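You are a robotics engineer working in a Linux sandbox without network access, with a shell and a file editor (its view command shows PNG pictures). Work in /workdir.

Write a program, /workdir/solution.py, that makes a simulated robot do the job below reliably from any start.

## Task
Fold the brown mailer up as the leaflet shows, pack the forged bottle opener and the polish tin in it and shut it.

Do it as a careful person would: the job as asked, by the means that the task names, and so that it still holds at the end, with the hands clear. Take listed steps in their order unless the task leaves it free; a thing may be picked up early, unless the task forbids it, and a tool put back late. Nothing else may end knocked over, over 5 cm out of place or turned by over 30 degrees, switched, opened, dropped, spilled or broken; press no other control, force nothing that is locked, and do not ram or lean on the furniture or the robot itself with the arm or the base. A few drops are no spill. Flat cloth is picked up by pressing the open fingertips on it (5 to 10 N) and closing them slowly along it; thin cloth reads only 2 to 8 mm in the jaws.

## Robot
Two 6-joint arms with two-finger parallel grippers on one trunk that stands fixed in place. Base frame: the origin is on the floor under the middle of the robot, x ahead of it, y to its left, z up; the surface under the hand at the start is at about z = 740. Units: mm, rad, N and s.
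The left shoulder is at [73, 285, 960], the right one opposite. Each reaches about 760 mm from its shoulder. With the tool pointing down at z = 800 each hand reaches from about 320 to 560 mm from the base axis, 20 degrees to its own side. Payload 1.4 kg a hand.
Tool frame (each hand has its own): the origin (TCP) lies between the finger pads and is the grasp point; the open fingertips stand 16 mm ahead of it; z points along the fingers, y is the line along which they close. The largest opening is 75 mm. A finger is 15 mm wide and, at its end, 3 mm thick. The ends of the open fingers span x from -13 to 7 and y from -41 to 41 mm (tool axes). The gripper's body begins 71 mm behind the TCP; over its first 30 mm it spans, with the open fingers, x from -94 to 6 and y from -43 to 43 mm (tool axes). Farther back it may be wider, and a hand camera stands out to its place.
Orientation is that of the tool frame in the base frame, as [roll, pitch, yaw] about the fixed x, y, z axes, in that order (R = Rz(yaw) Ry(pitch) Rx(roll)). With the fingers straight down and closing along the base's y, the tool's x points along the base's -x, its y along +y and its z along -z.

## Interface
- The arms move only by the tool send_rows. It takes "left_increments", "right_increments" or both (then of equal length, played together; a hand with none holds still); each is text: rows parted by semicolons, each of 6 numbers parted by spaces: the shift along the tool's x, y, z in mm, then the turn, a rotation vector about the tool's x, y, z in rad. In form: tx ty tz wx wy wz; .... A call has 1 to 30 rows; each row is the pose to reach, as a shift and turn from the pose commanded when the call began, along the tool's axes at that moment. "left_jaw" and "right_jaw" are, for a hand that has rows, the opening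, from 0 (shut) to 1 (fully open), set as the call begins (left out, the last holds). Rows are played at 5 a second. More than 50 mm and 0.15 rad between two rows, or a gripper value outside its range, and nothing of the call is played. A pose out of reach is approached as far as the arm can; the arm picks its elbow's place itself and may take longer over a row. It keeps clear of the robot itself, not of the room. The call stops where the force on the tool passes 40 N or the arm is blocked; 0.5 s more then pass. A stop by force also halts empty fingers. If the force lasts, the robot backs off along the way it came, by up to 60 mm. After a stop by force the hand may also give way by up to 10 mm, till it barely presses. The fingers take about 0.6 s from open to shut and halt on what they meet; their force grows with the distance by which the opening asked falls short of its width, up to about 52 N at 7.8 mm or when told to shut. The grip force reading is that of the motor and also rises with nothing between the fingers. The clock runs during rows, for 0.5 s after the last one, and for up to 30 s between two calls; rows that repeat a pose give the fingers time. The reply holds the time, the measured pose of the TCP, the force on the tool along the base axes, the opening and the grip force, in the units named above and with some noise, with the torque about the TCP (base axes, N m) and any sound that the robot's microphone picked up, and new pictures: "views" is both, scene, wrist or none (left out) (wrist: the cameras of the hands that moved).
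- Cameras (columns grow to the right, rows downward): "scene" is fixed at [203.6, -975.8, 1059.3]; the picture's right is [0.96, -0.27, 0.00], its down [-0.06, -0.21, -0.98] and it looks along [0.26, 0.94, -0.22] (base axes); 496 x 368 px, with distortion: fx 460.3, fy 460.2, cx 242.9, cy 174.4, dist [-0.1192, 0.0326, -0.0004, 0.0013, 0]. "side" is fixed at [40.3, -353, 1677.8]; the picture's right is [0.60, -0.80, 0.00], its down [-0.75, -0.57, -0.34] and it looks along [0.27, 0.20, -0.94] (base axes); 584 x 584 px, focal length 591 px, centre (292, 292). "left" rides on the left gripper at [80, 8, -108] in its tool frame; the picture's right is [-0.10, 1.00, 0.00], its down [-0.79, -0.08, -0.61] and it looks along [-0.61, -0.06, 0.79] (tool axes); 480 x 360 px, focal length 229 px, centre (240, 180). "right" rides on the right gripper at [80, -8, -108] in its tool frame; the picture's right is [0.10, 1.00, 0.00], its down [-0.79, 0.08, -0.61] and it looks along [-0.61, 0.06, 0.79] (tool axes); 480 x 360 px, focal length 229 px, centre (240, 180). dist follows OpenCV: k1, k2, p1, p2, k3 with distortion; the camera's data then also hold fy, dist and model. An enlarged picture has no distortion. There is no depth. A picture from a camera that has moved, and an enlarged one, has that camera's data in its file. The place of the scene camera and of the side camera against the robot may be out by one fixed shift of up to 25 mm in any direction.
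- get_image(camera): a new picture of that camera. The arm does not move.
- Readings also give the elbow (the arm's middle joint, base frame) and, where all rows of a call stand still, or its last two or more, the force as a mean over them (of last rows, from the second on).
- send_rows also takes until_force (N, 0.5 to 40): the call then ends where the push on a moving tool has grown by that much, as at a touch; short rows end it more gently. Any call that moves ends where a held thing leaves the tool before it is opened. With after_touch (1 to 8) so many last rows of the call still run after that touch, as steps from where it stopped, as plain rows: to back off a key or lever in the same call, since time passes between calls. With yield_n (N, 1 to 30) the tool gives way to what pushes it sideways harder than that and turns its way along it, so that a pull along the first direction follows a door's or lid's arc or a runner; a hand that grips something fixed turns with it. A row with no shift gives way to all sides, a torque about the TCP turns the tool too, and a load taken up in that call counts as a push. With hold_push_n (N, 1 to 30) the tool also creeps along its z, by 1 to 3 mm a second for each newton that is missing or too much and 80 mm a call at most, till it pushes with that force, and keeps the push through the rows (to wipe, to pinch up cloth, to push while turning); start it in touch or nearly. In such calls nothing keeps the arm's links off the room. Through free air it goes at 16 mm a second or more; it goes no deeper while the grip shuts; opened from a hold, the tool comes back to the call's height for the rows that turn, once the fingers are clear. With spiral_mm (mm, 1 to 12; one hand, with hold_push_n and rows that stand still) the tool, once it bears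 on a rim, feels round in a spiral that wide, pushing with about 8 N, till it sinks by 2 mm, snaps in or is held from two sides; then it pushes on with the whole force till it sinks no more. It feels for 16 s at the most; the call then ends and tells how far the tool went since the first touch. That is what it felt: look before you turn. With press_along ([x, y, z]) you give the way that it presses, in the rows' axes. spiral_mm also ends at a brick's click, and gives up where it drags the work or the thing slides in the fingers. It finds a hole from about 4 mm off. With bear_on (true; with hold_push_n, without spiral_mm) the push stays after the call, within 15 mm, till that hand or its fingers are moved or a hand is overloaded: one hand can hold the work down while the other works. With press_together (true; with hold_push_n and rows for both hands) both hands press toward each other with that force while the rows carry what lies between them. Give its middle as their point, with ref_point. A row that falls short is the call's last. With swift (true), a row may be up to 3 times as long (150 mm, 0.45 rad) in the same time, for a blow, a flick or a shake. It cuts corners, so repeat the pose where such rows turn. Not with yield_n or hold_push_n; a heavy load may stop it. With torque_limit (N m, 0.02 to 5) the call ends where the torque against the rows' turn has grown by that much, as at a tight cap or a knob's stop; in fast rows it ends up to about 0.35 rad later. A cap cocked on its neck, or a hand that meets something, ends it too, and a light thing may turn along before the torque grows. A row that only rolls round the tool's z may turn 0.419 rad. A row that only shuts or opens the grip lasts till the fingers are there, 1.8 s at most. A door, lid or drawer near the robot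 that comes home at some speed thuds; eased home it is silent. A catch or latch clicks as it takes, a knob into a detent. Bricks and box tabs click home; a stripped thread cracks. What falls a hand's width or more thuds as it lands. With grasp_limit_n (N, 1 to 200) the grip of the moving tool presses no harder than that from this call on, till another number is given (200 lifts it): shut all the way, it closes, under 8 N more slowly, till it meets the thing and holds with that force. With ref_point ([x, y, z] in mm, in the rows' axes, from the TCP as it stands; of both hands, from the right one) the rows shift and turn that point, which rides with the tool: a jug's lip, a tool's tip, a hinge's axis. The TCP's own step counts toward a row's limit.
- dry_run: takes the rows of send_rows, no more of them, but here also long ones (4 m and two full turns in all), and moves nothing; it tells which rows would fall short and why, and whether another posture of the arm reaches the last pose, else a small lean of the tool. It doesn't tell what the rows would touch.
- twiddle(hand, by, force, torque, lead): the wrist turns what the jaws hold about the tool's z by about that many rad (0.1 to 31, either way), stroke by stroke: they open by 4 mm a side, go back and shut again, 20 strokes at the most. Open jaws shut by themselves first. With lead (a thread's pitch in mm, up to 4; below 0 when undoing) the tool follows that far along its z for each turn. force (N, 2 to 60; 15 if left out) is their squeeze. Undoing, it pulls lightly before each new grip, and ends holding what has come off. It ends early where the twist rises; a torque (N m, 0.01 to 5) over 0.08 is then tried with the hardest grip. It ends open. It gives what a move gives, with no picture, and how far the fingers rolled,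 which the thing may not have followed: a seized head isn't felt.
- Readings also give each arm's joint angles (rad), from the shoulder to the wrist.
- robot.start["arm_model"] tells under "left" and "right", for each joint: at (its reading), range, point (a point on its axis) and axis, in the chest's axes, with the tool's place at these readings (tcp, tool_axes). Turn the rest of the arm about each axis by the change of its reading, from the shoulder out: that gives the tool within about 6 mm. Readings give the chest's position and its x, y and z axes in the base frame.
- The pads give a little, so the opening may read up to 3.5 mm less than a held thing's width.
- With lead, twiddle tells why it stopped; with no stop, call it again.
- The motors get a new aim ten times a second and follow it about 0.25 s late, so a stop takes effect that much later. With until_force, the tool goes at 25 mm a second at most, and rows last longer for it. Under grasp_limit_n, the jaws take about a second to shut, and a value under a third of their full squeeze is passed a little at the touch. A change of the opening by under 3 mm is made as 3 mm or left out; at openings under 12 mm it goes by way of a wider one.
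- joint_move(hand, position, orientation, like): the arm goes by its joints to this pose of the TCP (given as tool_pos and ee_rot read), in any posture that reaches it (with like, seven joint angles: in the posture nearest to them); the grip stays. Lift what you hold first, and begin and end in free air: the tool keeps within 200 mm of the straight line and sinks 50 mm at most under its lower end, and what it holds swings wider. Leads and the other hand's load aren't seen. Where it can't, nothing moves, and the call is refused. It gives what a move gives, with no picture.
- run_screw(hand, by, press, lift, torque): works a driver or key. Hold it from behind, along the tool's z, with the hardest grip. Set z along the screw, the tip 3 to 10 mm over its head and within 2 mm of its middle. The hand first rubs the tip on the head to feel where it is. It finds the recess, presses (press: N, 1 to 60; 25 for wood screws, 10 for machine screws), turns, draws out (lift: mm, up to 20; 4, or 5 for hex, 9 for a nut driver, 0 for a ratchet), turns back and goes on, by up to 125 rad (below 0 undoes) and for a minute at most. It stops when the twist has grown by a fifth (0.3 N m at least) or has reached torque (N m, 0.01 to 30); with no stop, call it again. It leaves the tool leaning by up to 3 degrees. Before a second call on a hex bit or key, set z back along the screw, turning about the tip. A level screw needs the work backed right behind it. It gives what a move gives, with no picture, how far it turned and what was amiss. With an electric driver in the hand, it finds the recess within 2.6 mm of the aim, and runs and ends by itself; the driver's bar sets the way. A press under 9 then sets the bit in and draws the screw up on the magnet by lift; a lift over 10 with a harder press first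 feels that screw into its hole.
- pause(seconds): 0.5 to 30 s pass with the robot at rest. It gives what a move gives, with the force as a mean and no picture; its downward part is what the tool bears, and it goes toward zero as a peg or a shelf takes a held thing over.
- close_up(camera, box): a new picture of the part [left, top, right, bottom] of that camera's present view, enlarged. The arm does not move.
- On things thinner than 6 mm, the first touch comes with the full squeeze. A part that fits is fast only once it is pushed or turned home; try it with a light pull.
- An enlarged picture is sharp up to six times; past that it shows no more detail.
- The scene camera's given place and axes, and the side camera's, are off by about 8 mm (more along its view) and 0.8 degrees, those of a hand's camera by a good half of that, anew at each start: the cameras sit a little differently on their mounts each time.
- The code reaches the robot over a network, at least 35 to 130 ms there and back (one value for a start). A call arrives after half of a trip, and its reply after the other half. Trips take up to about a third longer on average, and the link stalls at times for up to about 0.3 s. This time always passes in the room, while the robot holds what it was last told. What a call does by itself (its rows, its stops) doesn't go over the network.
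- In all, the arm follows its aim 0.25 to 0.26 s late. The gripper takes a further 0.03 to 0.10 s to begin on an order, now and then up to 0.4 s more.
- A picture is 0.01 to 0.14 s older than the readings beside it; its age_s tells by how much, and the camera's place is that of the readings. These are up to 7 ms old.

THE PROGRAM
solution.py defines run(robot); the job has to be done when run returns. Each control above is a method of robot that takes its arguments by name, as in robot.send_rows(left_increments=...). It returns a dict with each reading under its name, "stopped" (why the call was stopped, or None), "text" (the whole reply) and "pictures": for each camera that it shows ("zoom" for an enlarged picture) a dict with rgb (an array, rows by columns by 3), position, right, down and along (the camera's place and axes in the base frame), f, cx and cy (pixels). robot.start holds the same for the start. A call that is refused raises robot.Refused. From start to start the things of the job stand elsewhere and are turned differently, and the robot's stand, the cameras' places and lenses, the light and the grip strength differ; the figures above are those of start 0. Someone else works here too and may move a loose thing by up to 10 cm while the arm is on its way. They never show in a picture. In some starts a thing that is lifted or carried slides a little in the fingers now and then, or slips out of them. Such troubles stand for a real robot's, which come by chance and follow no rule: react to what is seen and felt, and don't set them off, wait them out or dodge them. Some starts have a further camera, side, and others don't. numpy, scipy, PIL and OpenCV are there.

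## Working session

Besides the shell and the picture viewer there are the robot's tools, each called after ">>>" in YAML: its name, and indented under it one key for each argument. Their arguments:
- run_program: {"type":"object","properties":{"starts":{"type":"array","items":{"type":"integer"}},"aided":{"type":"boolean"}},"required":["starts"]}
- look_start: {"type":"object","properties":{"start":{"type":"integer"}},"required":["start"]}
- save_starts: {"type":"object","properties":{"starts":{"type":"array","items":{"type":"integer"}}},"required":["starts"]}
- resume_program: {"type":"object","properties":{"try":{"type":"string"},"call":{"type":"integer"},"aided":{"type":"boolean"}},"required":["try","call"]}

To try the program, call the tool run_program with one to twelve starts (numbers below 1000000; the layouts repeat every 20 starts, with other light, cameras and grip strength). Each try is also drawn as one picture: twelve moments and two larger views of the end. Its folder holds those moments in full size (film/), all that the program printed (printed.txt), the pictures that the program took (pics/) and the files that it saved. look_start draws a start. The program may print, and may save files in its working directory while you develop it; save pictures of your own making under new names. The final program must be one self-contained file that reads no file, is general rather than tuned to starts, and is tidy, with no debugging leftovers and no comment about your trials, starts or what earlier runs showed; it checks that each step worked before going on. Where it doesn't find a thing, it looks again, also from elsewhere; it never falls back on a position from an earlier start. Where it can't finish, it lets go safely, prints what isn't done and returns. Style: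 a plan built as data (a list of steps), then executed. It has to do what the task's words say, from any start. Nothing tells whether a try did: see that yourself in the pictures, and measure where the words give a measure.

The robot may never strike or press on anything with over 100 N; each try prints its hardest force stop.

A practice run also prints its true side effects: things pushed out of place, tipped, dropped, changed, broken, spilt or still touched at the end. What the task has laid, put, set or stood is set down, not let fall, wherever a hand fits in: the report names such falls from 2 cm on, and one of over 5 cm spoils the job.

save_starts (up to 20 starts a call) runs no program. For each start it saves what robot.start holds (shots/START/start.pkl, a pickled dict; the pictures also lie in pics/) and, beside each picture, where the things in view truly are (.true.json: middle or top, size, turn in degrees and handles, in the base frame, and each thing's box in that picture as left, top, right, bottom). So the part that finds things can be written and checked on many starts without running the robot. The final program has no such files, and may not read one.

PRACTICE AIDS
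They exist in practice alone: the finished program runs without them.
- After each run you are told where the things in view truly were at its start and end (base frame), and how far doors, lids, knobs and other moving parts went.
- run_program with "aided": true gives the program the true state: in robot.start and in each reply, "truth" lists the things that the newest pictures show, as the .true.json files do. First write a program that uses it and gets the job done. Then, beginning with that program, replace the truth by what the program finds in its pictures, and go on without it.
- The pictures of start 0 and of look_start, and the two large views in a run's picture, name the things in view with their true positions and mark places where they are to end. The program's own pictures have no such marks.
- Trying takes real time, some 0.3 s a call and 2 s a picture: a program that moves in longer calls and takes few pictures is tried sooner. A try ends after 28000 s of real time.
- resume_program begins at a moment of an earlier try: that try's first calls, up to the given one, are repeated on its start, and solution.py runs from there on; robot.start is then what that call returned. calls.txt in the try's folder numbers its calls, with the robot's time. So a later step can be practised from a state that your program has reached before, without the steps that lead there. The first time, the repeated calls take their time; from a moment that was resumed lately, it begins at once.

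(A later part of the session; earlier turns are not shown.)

```bash
cd /workdir && wc -l src/* && cat src/h_steps*
```

```text
  176 src/a_geo.py
  101 src/b_blank.py
  196 src/c_vision.py
  165 src/c_wtrack.py
  246 src/d_rig.py
   71 src/e_goals.py
  151 src/g_job.py
   73 src/h_asurvey.py
  202 src/h_awares.py
  505 src/h_steps.py
   78 src/h_xplan.py
 1964 total
# ---------------------------------------------------------------- the steps

DRAG_SPOTS = [(u * s, v) for s in (-1, 1) for u, v in ((183, 0), (122, 0), (120, -78), (120, 78), (104, 175), (55, 240), (55, -80))]
EAR_HOLD = Hold(lean(30, -20, -30), 10, 25, 22)
MIDDLE = np.array([0, 70.0, 0])


def drag_pose(hand, box, spot, middle, height):
    """Shut fingers on a spot of the blank; their lean suits the arm when the blank lies at middle."""
    place = apply(middle, (*spot, 0))
    toward = np.degrees(np.arctan2(300 * SIDE[hand] - place[1], 60 - place[0]))
    tilt = np.interp(np.hypot(place[0] - 60, place[1] - 300 * SIDE[hand]), (380, 600), (0, 40))
    R = middle[:3, :3].T @ slant(tilt, toward, toward - 50 * SIDE[hand])
    return box @ tip(R, (*spot, CARD + height))[0]


def plan_stroke(job, path):
    """The two spots, far apart, by which the hands can drag the blank along this path."""
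    middle, usable, frames = path[len(path) // 2], {}, panel_frames(job.angles)
    flat = [spot for spot in DRAG_SPOTS
            if any(inside(PANELS[name][3], *spot) and frames[name][2, 2] > cosd(12) for name in PANELS)]
    for hand, arm in job.arms.items():
        def fits(spot):
            places = [apply(box, (*spot, 0)) for box in path]
            return (all(p[0] > job.front + 15 and p[1] * SIDE[hand] > -60 for p in places)
                    and all(off_plate(drag_pose(hand, box, spot, middle, 0)) for box in path)
                    and all(arm.joints_for(drag_pose(hand, box, spot, middle, h)) is not None
                            for box in (path[0], middle, path[-1]) for h in (-20, 60)))
        usable[hand] = [spot for spot in flat if fits(spot)]

    def apart(pair):
        return min((box[:2, :2] @ np.subtract(*pair))[1] for box in path)
    pair = max(((a, b) for a in usable['left'] for b in usable['right']), key=apart, default=None)
    return dict(zip(HANDS, pair)) if pair and apart(pair) > 150 else None


def way_home(job):
    """The shift of the blank's middle and the turn that bring the mailer to its working place."""
    start, end = (place_of(T @ shift(*MIDDLE)) for T in (job.box, job.home))
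    return np.r_[end[:2] - start[:2], wrap(end[2] - start[2])]


def is_home(job):
    leeway = (10, 20, 4.5) if len(job.calibration.places) < 2 else (14, 30, 6) if job.home is not job.tray else (20, 30, 7)
    return job.angles['lid'] > 20 or np.all(np.abs(way_home(job)) < leeway)


def bring_home(job):
    if job.angles['front'] < 60:
        return drag_blank(job)
    wall = min(job.angles['front'], 90)
    job.fly('left', backed(front_grip(wall), 60), 40)
    job.move('left', front_grip(wall), step=15)
    job.move('left', front_grip(wall), jaw=0, rest=6)
    job.check_pinch('left')
    job.slide('left', job.home, [front_grip(wall)] * 10, rest=2)
    job.move('left', front_grip(wall), jaw=30, rest=4)
    job.move('left', backed(front_grip(wall), 70), rest=0)


def drag_blank(job):
    """One stroke that brings the blank toward its working place."""
    start, way = place_of(job.box @ shift(*MIDDLE)), way_home(job)
    for most in (50, 30, 15):
        stroke = way * (1, 1, min(1, most / (abs(way[2]) + 1e-9)))
        n = int(max(np.linalg.norm(stroke[:2]) / 12, abs(stroke[2]) / 3)) + 2
        path = [on_table(*(start + stroke * s)) @ shift(*-MIDDLE) for s in np.linspace(0, 1, n + 1)]
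        spots = plan_stroke(job, path)
        if spots:
            break
    else:
        raise Failed('the blank lies out of reach')
    rig, middle, newtons = job.rig, path[len(path) // 2], 10
    leads = {hand: np.zeros(3) for hand in HANDS}

    def poses(box, height=0):
        return {h: drag_pose(h, box, spots[h], middle, height) for h in HANDS}

    def sliding(hand, i):
        before, T = poses(path[i - 1])[hand], poses(path[i])[hand]
        return shift(*leads[hand]) @ T, newtons * (0.4 * unit(T[:3, 3] - before[:3, 3]) - UP)

    for hand, T in poses(path[0], 60).items():
        rig.fly({hand: T}, {hand: 0}, rest=0, grasp_limit_n=200)
    rig.move({h: [T] for h, T in poses(path[0], 8).items()}, rest=0)
    rig.bear(poses(path[0]), 5, newtons)
    for part in [*np.array_split(range(1, n + 1), 1 + n // 4), [n], [n]]:
        rig.move({h: [sliding(h, i) for i in part] for h in HANDS}, rest=1)
        rig.feel(*HANDS)
        say('    lag', *[np.r_[job.arms[h].lag()[:2] - leads[h][:2], job.arms[h].trim, job.arms[h].push()].round() for h in HANDS])
        for hand, arm in job.arms.items():
            leads[hand] = np.clip(arm.lag(), -15, 15) * (1, 1, 0)
    ends = {h: shift(*-arm.lag()) @ arm.tool(arm.aim) for h, arm in job.arms.items()}
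    rig.move({h: [(shift(z=-job.arms[h].trim) @ T, -newtons * UP), shift(z=-job.arms[h].trim) @ T, poses(path[-1], 60)[h]]
              for h, T in ends.items()}, rest=0)
    job.box = path[-1]


def lift_side_flap(job, side):
    hold = Hold(lean(46, 20, -60), -130, 35, 22)
    job.press(side, hold)
    job.lift_edge(side, hold, (-SIDE_END, 10), 56, 13, 49)
    job.stand_by(side, rest=0)
    job.unpress(side, hold)
    job.angles.update({side + ' rim': 2, side + ' inner': 17})


def crease_rim(job, side):
    """Takes the raised inner wall by its faces and bends it up while pulling, which creases the rim's hinge."""
    hold, v, width = Hold(lean(49, 20, -68), -134, 40, 24), 15, 38
    most = np.clip(2.75 * (job.angles[side + ' rim'] + job.angles[side + ' inner']) + 4, 54, 62)

    def under(u, w):
        return tip(lean(-45, 0, 270), (u, v, w), NO_PUSH, width, -np.sign(lean(-45, 0, 270)[0, 1]) * width / 2)

    def grip(rim, inner, pull=0):
        R = pointing(-outward(rim + inner), np.array([0, -1, 0])) @ ry(min(0, 7 - rim / 5))
        return at(R, side_flap(0, rim, inner, 30, v), pull * outward(rim + inner + 22))

    job.press(side, hold)
    job.fly(side, under(-225, 60), width)
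    job.move(side, under(-222, 12), under(-217, 4.5), step=12, rest=2)
    job.move(side, under(-200, 4.5), grip(6, 39), step=5)
    job.move(side, grip(6, 39), jaw=0, rest=8, grasp_limit_n=30)
    job.note('pinched')
    job.check_pinch(side)
    for rim, pull in ((10, 8), (18, 13), (36, 14), (most - 12, 14), (most, 14)):
        goal = grip(rim, 34, pull)
        job.move(side, goal, hold=[hold.on(0.5 * goal[1])], turn=4, rest=2)
        job.rig.feel(side)
        job.note('bent %d %.1f %s' % (rim, job.arms[side].trim, job.felt(side)[1].round()))
    job.move(side, grip(38, 22), hold=[hold.on()])
    job.move(side, grip(32, 20), jaw=25, rest=6, grasp_limit_n=200)
    job.move(side, backed(grip(32, 20), 45), moved(backed(grip(32, 20), 45), (0, 0, 40)), rest=0)
    job.stand_by(side, rest=0)
    job.unpress(side, hold)
    job.angles.update({side + ' rim': 30, side + ' inner': 20})
    job.done.add(side + ' rim')


def lift_back_ear(job, side):
    hold = EAR_HOLD
    job.press(side, hold)
    job.lift_edge(side, hold, (-147.3, 77), 52, 8, 48)
    job.stand_by(side, rest=0)
    job.unpress(side, hold)
    job.angles[side + ' back ear'] = 22


def crease_back_ear(job, side):
    """Pushes the raised ear far over, so that it springs back to about upright."""
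    hold, now = EAR_HOLD, job.angles[side + ' back ear']

    def finger(deg, r=42, off=5, push=0):
        place = (-EAR_U, 80, CARD / 2) + r * outward(deg) + off * outward(deg - 90)
        return at(lean(-40, 0, 270), place, push * outward(deg + 90))

    start = tip(lean(-40, 0, 270), (-160, 80, 4.5)) if now < 40 else finger(now - 25)
    job.press(side, hold)
    job.fly(side, moved(start, (0, 0, 70)))
    job.move(side, start, step=15, rest=2)
    if now < 40:
        job.move(side, tip(lean(-40, 0, 270), (-143, 80, 4.5)), step=6, rest=0)
    job.move(side, *[finger(a, push=1.5) for a in np.arange(160, max(now, 30), -13)[::-1]], step=10, rest=2)
    job.note('over')
    job.rig.wait(8)
    job.move(side, *[finger(a, off=8) for a in (140, 120, 100, 80, 60)], moved(finger(60), (0, 0, 60)), rest=0)
    job.stand_by(side, rest=0)
    job.unpress(side, hold)
    job.angles[side + ' back ear'] = 92


def back_ear(deg, dv, push=NO_PUSH, ahead=0.0, spot=(22, 36)):
    """The pinch on the left back ear when the back wall stands at this angle."""
    return at(lean(0, dv, 270), (-EAR_U, FLOOR_V + ahead, CARD / 2) + rx(deg) @ (0, *spot), push)


def raise_back(job):
    """Both hands take the back ears, stand the back wall up by them and draw the mailer to where there is room."""
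    way = np.clip(job.tray[0, 3] - job.box[0, 3], 0, 130)
    first = next((dv for dv in (20, 15, 10, 5)
                  if all(job.reaches(h, moved(back_ear(0, dv), (0, 8, 8))) for h in HANDS)), 0)
    turned = first + 40
    job.fly_both(moved(back_ear(0, 0), (0, 0, 60)), 44)
    job.move_both(moved(back_ear(0, 0), (0, 0, 15)), back_ear(0, first), step=15, rest=2)
    job.move_both(back_ear(0, first), jaw=0, rest=6)
    job.check_pinch(*HANDS)
    job.move_both(*[back_ear(a, first - a, -3 * UP, way * (1 - cosd(a))) for a in range(0, turned + 1, 5)],
                  back_ear(turned, -40, (0, 2, -3), way), step=10, rest=2)
    job.box, job.home = job.box @ shift(y=way), job.tray
    job.move_both(back_ear(turned, -40, (0, -2, -8)), jaw=0, rest=4, grasp_limit_n=10)
    job.move_both(*[back_ear(a, -40, (0, -2, -8)) for a in range(turned + 5, 91, 5)], rest=2)
    job.move_both(back_ear(90, -40, (0, 0, -8)), jaw=0, rest=3, grasp_limit_n=200)
    job.note('90')
    job.rig.wait(10)
    job.move_both(*[back_ear(a, 50 - a, -3 * UP) for a in range(85, 44, -5)], back_ear(45, 5), rest=2)
    job.note('45')
    job.move_both(back_ear(45, 5), jaw=40, rest=4)
    job.move_both(moved(back_ear(45, -5), (0, -15, 70)), rest=0)
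    job.angles['back'] = 50


def take_back_ear(job, dv, spot):
    """The right hand pinches its back ear. Gives the goals by which it turns the back wall from there."""
    now = job.angles['back']

    def turned(deg, push=NO_PUSH):
        return back_ear(deg, dv + now - deg, push, spot=spot)

    job.fly('right', moved(back_ear(now, -15), (0, -15, 70)), 44)
    job.move('right', turned(now), step=15, rest=1)
    job.move('right', turned(now), jaw=0, rest=6)
    job.check_pinch('right')
    return turned


def front_grip(wall, push=NO_PUSH, tipped=0.0, jaws=None):
    """The left hand's pinch on the front wall, when the floor is tipped about its back edge."""
    hinge = (-25, FLOOR_V, CARD / 2) + rx(-tipped) @ (0, -2 * FLOOR_V, 0)
    return at(rx(90 - (jaws or wall)) @ lean(-27, 0, 180), hinge + rx(-wall) @ (0, -30, 0), push)


def crease_front(job):
    """Tips the floor up to get at the front wall, takes that and turns it far over, so that it springs back upright."""
    now, back = job.angles['front'], job.angles['back']
    tipped, first, over = np.clip(40 - now, 0, 22), max(now, 50), 139 + 3 * job.attempt
    if tipped:
        ear = take_back_ear(job, -24, (22, 36))
        job.move('right', ear(back - tipped, -3 * UP), step=10, turn=4, rest=2)
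        job.note('tipped', pt=(0, -20, 20), size=300)
    start = front_grip(now + tipped, tipped=tipped, jaws=first)
    job.fly('left', moved(backed(start, 32), (0, 10, 35)), 54)
    job.move('left', backed(start, 32), start, step=15, rest=2)
    job.note('astride', pt=(0, -20, 20), size=300)
    job.move('left', front_grip(first, tipped=tipped), jaw=0, step=5, rest=6)
    job.note('pinched', pt=(0, -20, 20), size=300)
    if tipped:
        job.move('right', ear(back - tipped), jaw=40, rest=4)
        job.move('right', moved(back_ear(back - tipped, -12), (0, -12, 60)), rest=0)
        job.stand_by('right', rest=0)
    job.check_pinch('left')
    down, near = -5 * UP, on_table(315, 0, -90)
    job.move('left', front_grip(max(first, 70)), front_grip(max(first, 85), down), step=10, rest=0)
    job.slide('left', near, [front_grip(a, down) for a in np.linspace(max(first, 85), over, 12)], rest=2)
    job.note('over', pt=(0, -20, 20), size=300)
    job.rig.wait(20)
    job.slide('left', job.tray, [front_grip(a, 0.6 * down) for a in np.linspace(over, 88, 12)], rest=0)
    job.move('left', front_grip(88))
    job.note('back', pt=(0, -20, 20), size=300)
    job.move('left', front_grip(88), jaw=30, rest=4)
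    job.move('left', backed(front_grip(88), 70), rest=0)
    job.angles['front'] = 86


def crease_front_ear(job, side):
    """Takes the ear from above and turns it far in, so that it springs back to about square."""
    wall, now = job.angles['front'], job.angles[side + ' front ear']
    hold = Hold(lean(30, 0, -60), 125, 0, 15)

    def grip(deg, turn=None):
        ear = panel_frames({'front': min(wall, 92), 'left front ear': deg})['left front ear']
        return at(lean(0, 0, 360 - (deg if turn is None else turn)), apply(ear, (-EAR_U - 36, -FLOOR_V - 32, CARD / 2)))

    start = max(now, 25)
    job.press(side, hold)
    job.fly(side, moved(grip(now + 5, start), (0, 0, 60)), 44)
    job.move(side, grip(now + 5, start), step=15, rest=1)
    job.move(side, grip(start), jaw=0, rest=6, step=6, grasp_limit_n=15)
    job.note('pinched')
    job.check_pinch(side)
    job.move(side, *[grip(a) for a in np.linspace(start, 160, 20)], rest=2)
    job.note('over')
    job.rig.wait(8)
    job.move(side, *[grip(a) for a in np.linspace(160, 95, 10)])
    job.move(side, grip(95), jaw=25, rest=4, grasp_limit_n=200)
    job.move(side, moved(grip(95), (0, 0, 70)), rest=0)
    job.stand_by(side, rest=0)
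    job.unpress(side, hold)
    job.angles[side + ' front ear'] = 93


def wall_finger(place, du=0, width=0, push=(0, 0)):
    """The inner one of two fingers that stand astride the left wall, at this u and w."""
    R = ry(du) @ lean(0, -27, 270)
    return at(R, (place[0], -6, place[-1]), (push[0], 0, push[1]), np.sign(R[0, 1]) * width / 2)


def raise_outer_wall(job, side):
    """Stands the outer wall up and turns its flap over the ears, ending astride both."""
    now, bent = job.angles[side + ' outer'], job.angles[side + ' rim'] + job.angles[side + ' inner']
    bend, width = 25 + max(0, bent - 48) / 2, 44

    def flap(outer, rim, inner, r, off=3.5):
        return side_flap(outer, rim, inner, r, 0, off)

    def astride(outer, du, newtons):
        place = (-FLOOR_U, 0, CARD / 2) + 40 * outward(outer) + 3 * outward(outer - 90) + width * outward(180 + du)
        return wall_finger(place, du, width, (newtons, 0))

    if now > 35 and bent > 80:
        job.fly(side, backed(astride(min(now, 80) - 10, -45, 0), 70), width)
        job.move(side, astride(min(now, 80) - 10, -45, 0), step=15)
        job.move(side, astride(max(now, 70), -27, 2), astride(88, 0, 2), step=6)
        return
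    raising = [wall_finger(flap(outer, bend + 10, bend, r), du, 0, push) for outer, r, du, push in (
        (10, 10, -45, (1, 2)), (25, 12, -45, (1, 2)), (45, 16, -35, (2, 1)), (65, 20, -15, (2, 0)), (80, 24, 0, (2, 0)))
        if outer > min(now, 70) - 5]
    if now < 12:
        start, raising = wall_finger((-212, 14), -45), [wall_finger((-190, 11), -45), wall_finger((-168, 10), -45), *raising]
    else:
        start = wall_finger(flap(max(now - 15, 0), bend, bend, 12, 12), -40)
    job.fly(side, moved(start, (-13, 0, 46)))
    job.move(side, start, step=15, rest=0)
    job.move(side, *raising, step=8)
    job.note('80')
    job.move(side, wall_finger(flap(85, bend + 13, bend, 24), 0, width, (2, -1)), jaw=width, step=8, rest=2)
    job.move(side, *[wall_finger(flap(89, max(rim, bend + 13), bend + 4, r), 0, width, (1, -down))
                     for rim, r, down in ((55, 24, 2), (75, 25, 2), (90, 28, 3))], step=6)


def roll(job, side):
    """Rolls the inner wall over the ears and pinches it to the outer wall; its tabs drop in as the pinch eases."""
    clicks = job.rig.clicks
    raise_outer_wall(job, side)
    job.note('over')
    for eased in (8.8, 7.5):
        job.move(side, wall_finger((-65, 26), 0, 35, (3, -3)), jaw=35, step=6)
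        job.note('45')
        job.move(side, wall_finger((-68, 13), 0, 32, (2, 0)), jaw=32, step=6)
        job.note('65')
        job.move(side, wall_finger((-92, 13), push=(1, 2)), jaw=0, rest=5)
        job.note('pinched')
        if job.arms[side].width < 12:
            job.move(side, wall_finger((-95, 14), push=(0, -3)), jaw=eased, rest=5)
            job.note('eased')
            job.move(side, wall_finger((-95, 10), push=(0, -4)), step=4, rest=3)
            job.note('down')
        if job.rig.clicks > clicks:
            break
        job.move(side, wall_finger((-79, 24), 0, 21), jaw=21, rest=2)
    job.move(side, wall_finger((-95, 24)), jaw=30, rest=4)
    job.move(side, backed(wall_finger((-95, 24)), 60), rest=0)
    job.stand_by(side, rest=0)
    if job.rig.clicks > clicks:
        lock(job, side)


def lock(job, side):
    """Notes that a side's tabs have clicked into the floor, which fixes these folds."""
    folds = {'front': 90, 'back': 90, side + ' front ear': 90, side + ' back ear': 90,
             side + ' outer': 90, side + ' rim': 84, side + ' inner': 96}
    job.angles.update(folds)
    job.locked |= set(folds)


def seat(job, side):
    """Presses a rolled wall home from above."""
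    hold, clicks = Hold(lean(0, -27, 270), -92.5, 0, 20 + 3 * job.attempt, WALL_H + CARD), job.rig.clicks
    job.press(side, hold, side)
    job.rig.wait(1)
    job.note('seated')
    job.move(side, hold.on(newtons=3), hold.over(0), moved(hold.over(0), (-20, -30, 60)), rest=0)
    if job.rig.clicks > clicks:
        lock(job, side)
    job.done.add(side + ' wall')


def roll_first_side(job):
    """The right hand holds the back wall upright by its ear while the left side is rolled."""
    ear, now = take_back_ear(job, min(0, 43 - job.angles['back']), (30, 29)), job.angles['back']

    def holding(deg, newtons):
        """The twist that goes with the push keeps the far side of the mailer on the table."""
        T, push = ear(deg, -newtons * UP)
        return at(ry(newtons / 3) @ T[:3, :3], apply(T, (0, 0, TIP)), push)

    job.move('right', *[holding(a, 5) for a in np.linspace(now, 88, 9)])
    job.rig.feel('right')
    job.note('up')
    job.move('right', holding(90, 13), rest=2)
    job.angles['back'] = 90
    job.note('held')
    roll(job, 'left')
    job.move('right', ear(90))
    job.move('right', ear(90), jaw=30, rest=4)
    job.move('right', backed(ear(90), 25), moved(backed(ear(90), 25), (0, -10, 60)), rest=0)


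def roll_second_side(job):
    hold = Hold(lean(12, -25, 270), 25, -10)
    job.press('right', hold)
    roll(job, 'right')
    job.unpress('right', hold)


# ---------------------------------------------------------------- the lid

def tuck_grip(lid, tuck, push=NO_PUSH, u=5):
    """The right hand's pinch on the tuck flap."""
    frame = panel_frames({'back': 90, 'lid': lid, 'tuck': tuck})['tuck']
    return at(rx(lid + tuck) @ lean(45, 0, 0), apply(frame, (u, TUCK_V + 14, CARD / 2)), push)


def crease_wing(job, side):
    """The other hand holds the lid by its tuck flap; a finger pushes the wing far over."""
    lid = panel_frames({'back': 90})['lid']

    def finger(deg, off=5, push=0.0):
        place = (-WING_U, 182, CARD / 2) + 36 * outward(deg) + off * outward(deg - 90)
        R = lean(np.interp(deg, (60, 160), (-45, -40)), np.interp(deg, (0, 110), (0, -42)), 180)
        return at(R, apply(lid, place), push * lid[:3, :3] @ outward(deg + 90))

    def holder(against=NO_PUSH):
        return tuck_grip(0, 0, -8 * UP - against * (0, 0.7, 0))

    job.fly(side, backed(tuck_grip(job.angles['lid'], 0), 70), 44, OTHER[side])
    job.move(side, hold=[tuck_grip(job.angles['lid'], 0)], step=15)
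    job.move(side, hold=[tuck_grip(0, 0)], jaw=0, rest=6)
    job.check_pinch(OTHER[side])
    job.fly(side, backed(finger(0, 18), 70))
    job.move(side, finger(0, 18), finger(0), hold=[holder()], step=15)
    job.note('ready', pt=(0, 50, 130), size=350)
    way = [finger(a, push=3) for a in np.linspace(0, 150, 15)]
    job.move(side, *way, hold=[holder(push) for _, push in way], step=12, turn=8, rest=2)
    job.note('over', pt=(0, 50, 130), size=350)
    job.rig.wait(8)
    job.move(side, *[finger(a, 8) for a in (130, 110, 90, 65)], backed(finger(65, 12), 60), hold=[holder()], rest=0)
    job.stand_by(side, rest=0)
    job.angles[side + ' wing'] = 92
    last = tuck_grip(0, job.angles['tuck'])
    job.move(side, hold=[last], jaw=30, rest=4)
    job.move(side, hold=[backed(last, 80)], rest=0)


def lid_clasp(lid, tuck, push=NO_PUSH, width=None):
    """One fingertip on the tuck flap and the other on the lid, astride their fold. Gives the goal and the opening."""
    frames = panel_frames({'back': 90, 'lid': lid, 'tuck': tuck})
    on_tuck, on_lid = apply(frames['tuck'], (-8, TUCK_V + 30, 0)), apply(frames['lid'], (-8, TUCK_V - 25, 0))
    R = rx(max(0, tuck / 2 + lid - 95)) @ lean(-40, 0, 180)
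    width = width or (on_lid - on_tuck) @ R[:, 1]
    return at(R, on_tuck - 5 * R[:, 2], push, -width / 2), width


def clasp_lid(job):
    """The right hand bends the tuck flap by its edge; the left one takes it over and bends it on."""
    lid, now = job.angles['lid'], job.angles['tuck']

    def pushed(lid, tuck, newtons):
        return lid_clasp(lid, tuck, newtons * rx(lid + 15) @ -UP, 44)[0]

    job.fly('left', backed(tuck_grip(lid, now, u=28), 70), 44, 'right')
    job.move('left', hold=[tuck_grip(lid, now, u=28)], step=15)
    job.move('left', hold=[tuck_grip(lid, now, u=28)], jaw=0, rest=6)
    job.check_pinch('right')
    job.move('left', hold=[tuck_grip(*a, (0, 0, -5), 28) for a in np.linspace((lid, now), (-7, 83), 12)], rest=2)
    job.note('90', pt=(0, 30, 130), size=300)
    job.fly('left', moved(pushed(-6, 84, 0), (-40, 0, 45)), 44)
    job.move('left', moved(pushed(-6, 84, 0), (0, 0, 8)), step=15)
    job.move('left', pushed(-6, 84, 0), pushed(-6, 88, 5), step=5, rest=2)
    job.note('landed', pt=(0, 30, 130), size=300)
    job.move('left', hold=[tuck_grip(-6, 82, u=28)], jaw=25, rest=4)
    job.move('left', hold=[backed(tuck_grip(-6, 82, u=28), 80)], rest=0)
    job.stand_by('right', rest=0)
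    job.move('left', pushed(-3, 100, 5), pushed(0, 112, 5), pushed(0, 120, 5), step=5, rest=2)
    job.note('120', pt=(0, 30, 130), size=300)


def on_lid(lid, newtons=0.0, height=0.0):
    frame = panel_frames({'back': 90, 'lid': lid})['lid']
    return tip(lean(38, 10, -60), apply(frame, (35, TUCK_V - 35, -height)), newtons * frame[:3, 2])


def shut(job):
    """The left hand clasps the tuck flap to the lid and leads it in behind the front wall; the right one presses home."""
    def clasp(lid, tuck, forward, down):
        goal, width = lid_clasp(lid, tuck, rx(lid) @ (0, -forward, -down))
        job.move('left', goal, jaw=width, step=8, rest=2)
        job.note('%d %d %s' % (lid, tuck, job.arms['left'].lag().round()), pt=(0, 0, 90), size=300)
        return goal, width

    clasp_lid(job)
    clasp(0, 124, 0, 4)
    clasp(12, 130, 1, 3)
    for bent in (130, 140):
        for lid, tuck in ((35, bent), (55, bent), (67, bent - 3), (74, 116)):
            goal, width = clasp(lid, tuck, 1.5, 1.5)
        if job.arms['left'].lag()[2] > -6:
            break
    else:
        raise Failed('the lid does not go in')
    job.fly('left', backed(on_lid(70, 0, 15), 60), hand='right')
    job.move('left', hold=[on_lid(70, 0, 15), on_lid(74), on_lid(78, 5)], step=8, rest=2)
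    job.note('helped', pt=(0, 0, 90), size=300)
    job.move('left', moved(goal, NO_PUSH), jaw=width + 10, rest=3)
    job.note('opened', pt=(0, 0, 90), size=300)
    job.move('left', backed(goal, 70), step=10, rest=0)
    job.note('out', pt=(0, 0, 90), size=300)
    job.move('left', hold=[on_lid(90, 6), on_lid(90, 14)], step=6, rest=3)
    job.note('home', pt=(0, 0, 90), size=300)
    job.stand_by('left', rest=0)
    job.rig.wait(30)
    job.move('left', hold=[on_lid(90, 2), on_lid(90, 0, 60)], step=10)
    job.angles.update(lid=90, tuck=90)
```

```bash
cd /workdir && cat src/h_xplan* src/g_job*
```

```text
# ---------------------------------------------------------------- the plan

# A step is tried until it is done, each time after the steps that it needs. A look follows, for which the hinges
# name the folds that the step may have changed.
Step = namedtuple('Step', 'name action args done needs hinges tries', defaults=[(), None, 4])


def folded(*hinges, least):
    return lambda job: sum(job.angles[name] for name in hinges) >= least


def build_plan():
    plan = [Step('find the blank', calibrate, (), lambda job: len(job.calibration.places) > 0)]
    found = [Step(f'find the {name}', locate, (name,), lambda job, n=name: n in job.things or n in job.done, tries=8)
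             for name in WARES]
    aside = [Step(f'put the {name} aside', park, (name,), lambda job, n=name: is_parked(job, n), [step], tries=6)
             for name, step in zip(WARES, found)]
    ready = [*found, *aside, Step('draw the mailer to its working place', bring_home, (), is_home, aside, (), 16)]

    def add(name, action, args, done, hinges, needs=()):
        plan.append(Step(name, action, args, done, [*ready, *needs], hinges))
        return plan[-1]

    add('learn the arms at the working place', calibrate, (), lambda job: len(job.calibration.places) > 1, None)
    for side in HANDS:
        flap = (side + ' rim', side + ' inner')
        lift = add(f'lift the {side} side flap', lift_side_flap, (side,), folded(*flap, least=13), flap)
        add(f'crease the {side} rim', crease_rim, (side,),
            lambda job, f=flap: f[0] in job.done and folded(*f, least=27)(job), flap, [lift])
    for side in HANDS:
        ear = (side + ' back ear',)
        lift = add(f'lift the {side} back ear', lift_back_ear, (side,), folded(*ear, least=13), ear)
        add(f'fold the {side} back ear', crease_back_ear, (side,), folded(*ear, least=82), ear, [lift])
    add('raise the back wall', raise_back, (), folded('back', least=30), ('back',))
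    add('raise the front wall', crease_front, (), folded('front', least=74), ('front', 'back'))
    for side in HANDS:
        ear = (side + ' front ear',)
        add(f'fold the {side} front ear', crease_front_ear, (side,), folded(*ear, least=82), ear)
    for side, action in zip(HANDS, (roll_first_side, roll_second_side)):
        wall = ('back', side + ' outer', side + ' rim', side + ' inner')
        rolled = add(f'roll the {side} wall in', action, (), folded(wall[1], least=80), wall)
        add(f'press the {side} wall home', seat, (side,),
            lambda job, s=side: s + ' wall' in job.done and s + ' outer' in job.locked, wall, [rolled])
    for name in WARES:
        add(f'pack the {name}', pack, (name,), lambda job, n=name: n in job.done, ())
    for side in HANDS:
        wing = side + ' wing'
        add(f'fold the {side} wing', crease_wing, (side,), folded(wing, least=85), (wing, 'lid', 'tuck'))
    add('tuck the lid in', shut, (), folded('lid', least=81), ('lid', 'tuck'))
    return plan


def carry_out(job, step):
    while not step.done(job):
        need = next((need for need in step.needs if not need.done(job)), None)
        if need:
            carry_out(job, need)
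            continue
        job.attempt = job.tries[step.name]
        job.tries[step.name] += 1
        if job.attempt >= step.tries:
            raise Failed(f'could not {step.name}')
        job.begin(step)
        try:
            step.action(job, *step.args)
        except (Failed, job.rig.robot.Refused) as trouble:
            job.trouble(step, trouble)
            job.let_go()
        if step.hinges is not None:
            job.look(step.hinges)
        job.end(step)
    del job.tries[step.name]


def execute(job, plan):
    for step in plan[job.at:]:
        carry_out(job, step)
        job.at += 1
# ---------------------------------------------------------------- the work

VIEWPOINTS = [at(lean(-35, -5, 205), (-228, -55, 205)), at(lean(-20, -25, 235), (-165, -110, 230)),
              at(lean(-25, 0, 190), (-250, 0, 225))]


class Job:
    """What is known of the mailer, and the moves that all steps share."""

    def __init__(self, robot):
        self.rig = Rig(robot)
        self.arms = self.rig.arms
        self.calibration = Calibration(self.arms)
        self.box = self.home = self.tray = self.front = self.carrying = None
        self.angles = dict.fromkeys(HINGES, 0.0)
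        self.locked, self.done, self.things = set(), set(), {}
        self.tries, self.attempt, self.at = Counter(), 0, 0

    def frame(self, side, box=None):
        box = self.box if box is None else box
        return box if side == 'left' else box @ MIRROR_U

    def goal(self, side, goal, box=None):
        frame = self.frame(side, box)
        return frame @ goal[0] @ (np.eye(4) if side == 'left' else MIRROR_Y), frame[:3, :3] @ goal[1]

    def reaches(self, side, goal, hand=None):
        return self.arms[hand or side].joints_for(self.goal(side, goal)[0]) is not None

    def move(self, side, *work, hold=(), jaw=None, **options):
        """Straight moves of this side's hand and, with hold, of the other one."""
        goals = {h: [self.goal(side, g) for g in gs] for h, gs in ((side, work), (OTHER[side], hold)) if gs}
        self.rig.move(goals, None if jaw is None else {next(iter(goals)): jaw}, **options)

    def move_both(self, *goals, jaw=None, **options):
        self.rig.move({h: [self.goal(h, g) for g in goals] for h in HANDS},
                      None if jaw is None else dict.fromkeys(HANDS, jaw), **options)

    def slide(self, side, place, goals, **options):
        """Moves through these goals while the mailer, held by this hand, slides to a new place."""
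        boxes = [between(self.box, place, (i + 1) / len(goals)) for i in range(len(goals))]
        self.rig.move({side: [self.goal(side, goal, box) for goal, box in zip(goals, boxes)]}, **options)
        self.box = place

    def check_pinch(self, *hands):
        self.rig.still_jaws(*hands)
        for hand in hands:
            if not 0.9 < self.arms[hand].width < 6:
                raise Failed(f'the {hand} hand has missed the card')

    def fly(self, side, goal, jaw=0, hand=None):
        self.rig.fly({hand or side: self.goal(side, goal)[0]}, {hand or side: jaw}, rest=0, grasp_limit_n=200)

    def fly_both(self, goal, jaw=0):
        self.rig.fly({h: self.goal(h, goal)[0] for h in HANDS}, dict.fromkeys(HANDS, jaw), rest=0, grasp_limit_n=200)

    def stand_by(self, *hands, viewpoint=VIEWPOINTS[0], **options):
        x, y, _ = place_of(self.box)
        near = on_table(np.clip(x, 300, 420), np.clip(y, -80, 80), -90)
        self.rig.fly({h: self.goal(h, viewpoint, near)[0] for h in hands}, dict.fromkeys(hands, 75), **options)

    def look(self, loose=()):
        """Finds the mailer's place and folds anew; the named hinges may have turned far."""
        views, best = [], None
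        for viewpoint in VIEWPOINTS:
            self.stand_by(*HANDS, viewpoint=viewpoint, rest=2, look=True, grasp_limit_n=200)
            views = views[-2:] + self.rig.views()
            cameras = [self.arms[view.hand].camera(view.q) for view in views]
            for far in (False, True):
                seen = Sighting(views, cameras, self.box, self.angles, self.locked).fit(loose, far)
                best = seen if best is None or seen.share > best.share else best
                if best.share > 0.7:
                    break
            if best.share > 0.7:
                break
        if best.share < 0.5:
            raise Failed('the mailer is not to be seen')
        self.box, self.angles = best.box, best.angles
        for name, lies in self.things.items():
            for found in (T for view, camera in zip(views, cameras) for T in find_ware(name, view, camera)):
                if name not in self.done and 25 < np.linalg.norm(found[:2, 3] - lies[:2, 3]) < 130:
                    say('  moved', name, place_of(lies), place_of(found))
                    self.things[name] = found
        return best

    def let_go(self):
        """Sets down what is carried, eases off, opens the jaws a little and draws both hands back and up."""
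        def attempt(hand, goal, jaw=None, **options):
            try:
                self.rig.move({hand: [goal(self.arms[hand].tool())]}, jaw and {hand: jaw}, step=12, rest=3, **options)
            except (Failed, self.rig.robot.Refused):
                return False
            return True

        if self.carrying:
            attempt(self.carrying, lambda T: shift(z=TABLE_Z + 4 - apply(T, (0, 0, TIP))[2]) @ T, until_force=10)
            self.carrying = None
        for hand, arm in self.arms.items():
            arm.trim = 0.0
            attempt(hand, lambda T: T)
            attempt(hand, lambda T: T, min(75, arm.width + 10), grasp_limit_n=200)
        for hand in sorted(HANDS, key=lambda h: -self.arms[h].tool()[2, 3]):
            if self.arms[hand].tool()[2, 3] < TABLE_Z + 200:
                attempt(hand, lambda T: T @ shift(z=-35))
                attempt(hand, lambda T: shift(y=25 * SIDE[hand], z=50) @ T) or attempt(hand, lambda T: shift(y=50 * SIDE[hand]) @ T)

    def press(self, side, hold, hand=None):
        """Bears down on a spot, with the other side's hand unless one is named."""
        hand = hand or OTHER[side]
        self.fly(side, hold.clear(), hand=hand)
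        self.rig.move({hand: [self.goal(side, hold.over(8))]}, rest=0)
        self.rig.bear({hand: self.goal(side, hold.over(0))[0]}, 5, 12)
        self.rig.move({hand: [self.goal(side, hold.on())]})

    def unpress(self, side, hold):
        self.move(side, hold=[hold.on(newtons=3), hold.over(0), hold.over(15), hold.clear()], rest=0)

    def felt(self, side, hand=None):
        """Where the fingertips are and how they push, as for the left side."""
        arm, back = self.arms[hand or side], np.linalg.inv(self.frame(side))
        return apply(back, arm.fingertip()), back[:3, :3] @ arm.push()

    def lift_edge(self, side, hold, edge, radius, push, top):
        """Raises a flat flap: one open finger presses on its edge and rubs it up to the top angle."""
        edge, toward, R, width = np.array([*edge, 0.0]), np.array([1.0, 0, 0]), lean(-9, 0, 270), 30
        aside = -np.sign(R[:, 1] @ toward) * width / 2

        def finger(ahead, height, forward=0.0, down=0.0):
            return tip(R, edge + ahead * toward + height * UP, forward * toward - down * UP, width, aside)

        def arc(deg, forward):
            return finger(radius * (1 - cosd(deg)), radius * sind(deg), forward)

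        braced = [hold.on(0.4 * push * toward)]
        self.fly(side, finger(-6, 70), width)
        for _ in range(4):
            self.move(side, finger(-6, 20), rest=0)
            self.move(side, finger(-5, 5), finger(-5, 0, 0, 2), step=12, rest=2)
            self.move(side, finger(0.5, 0, 3, 1), finger(0.5, 0, 4, 5), finger(0.5, -1, push, 5),
                      hold=braced, step=3, rest=2)
            self.move(side, finger(0.5, 2, push), finger(1, 7, push), arc(16, push), arc(26, push),
                      hold=braced, step=6)
            if self.felt(side)[1] @ toward > push / 2:
                break
            self.move(side, finger(-10, 35), hold=[hold.on()], rest=0)
        else:
            raise Failed('the finger keeps slipping off the edge')
        self.move(side, arc((26 + top) / 2, push), arc(top, 0.8 * push), hold=[hold.on()], step=6, rest=2)
        self.move(side, arc(top, 0), finger(-8, radius * sind(top)), finger(-10, 80), step=12, rest=0)
```

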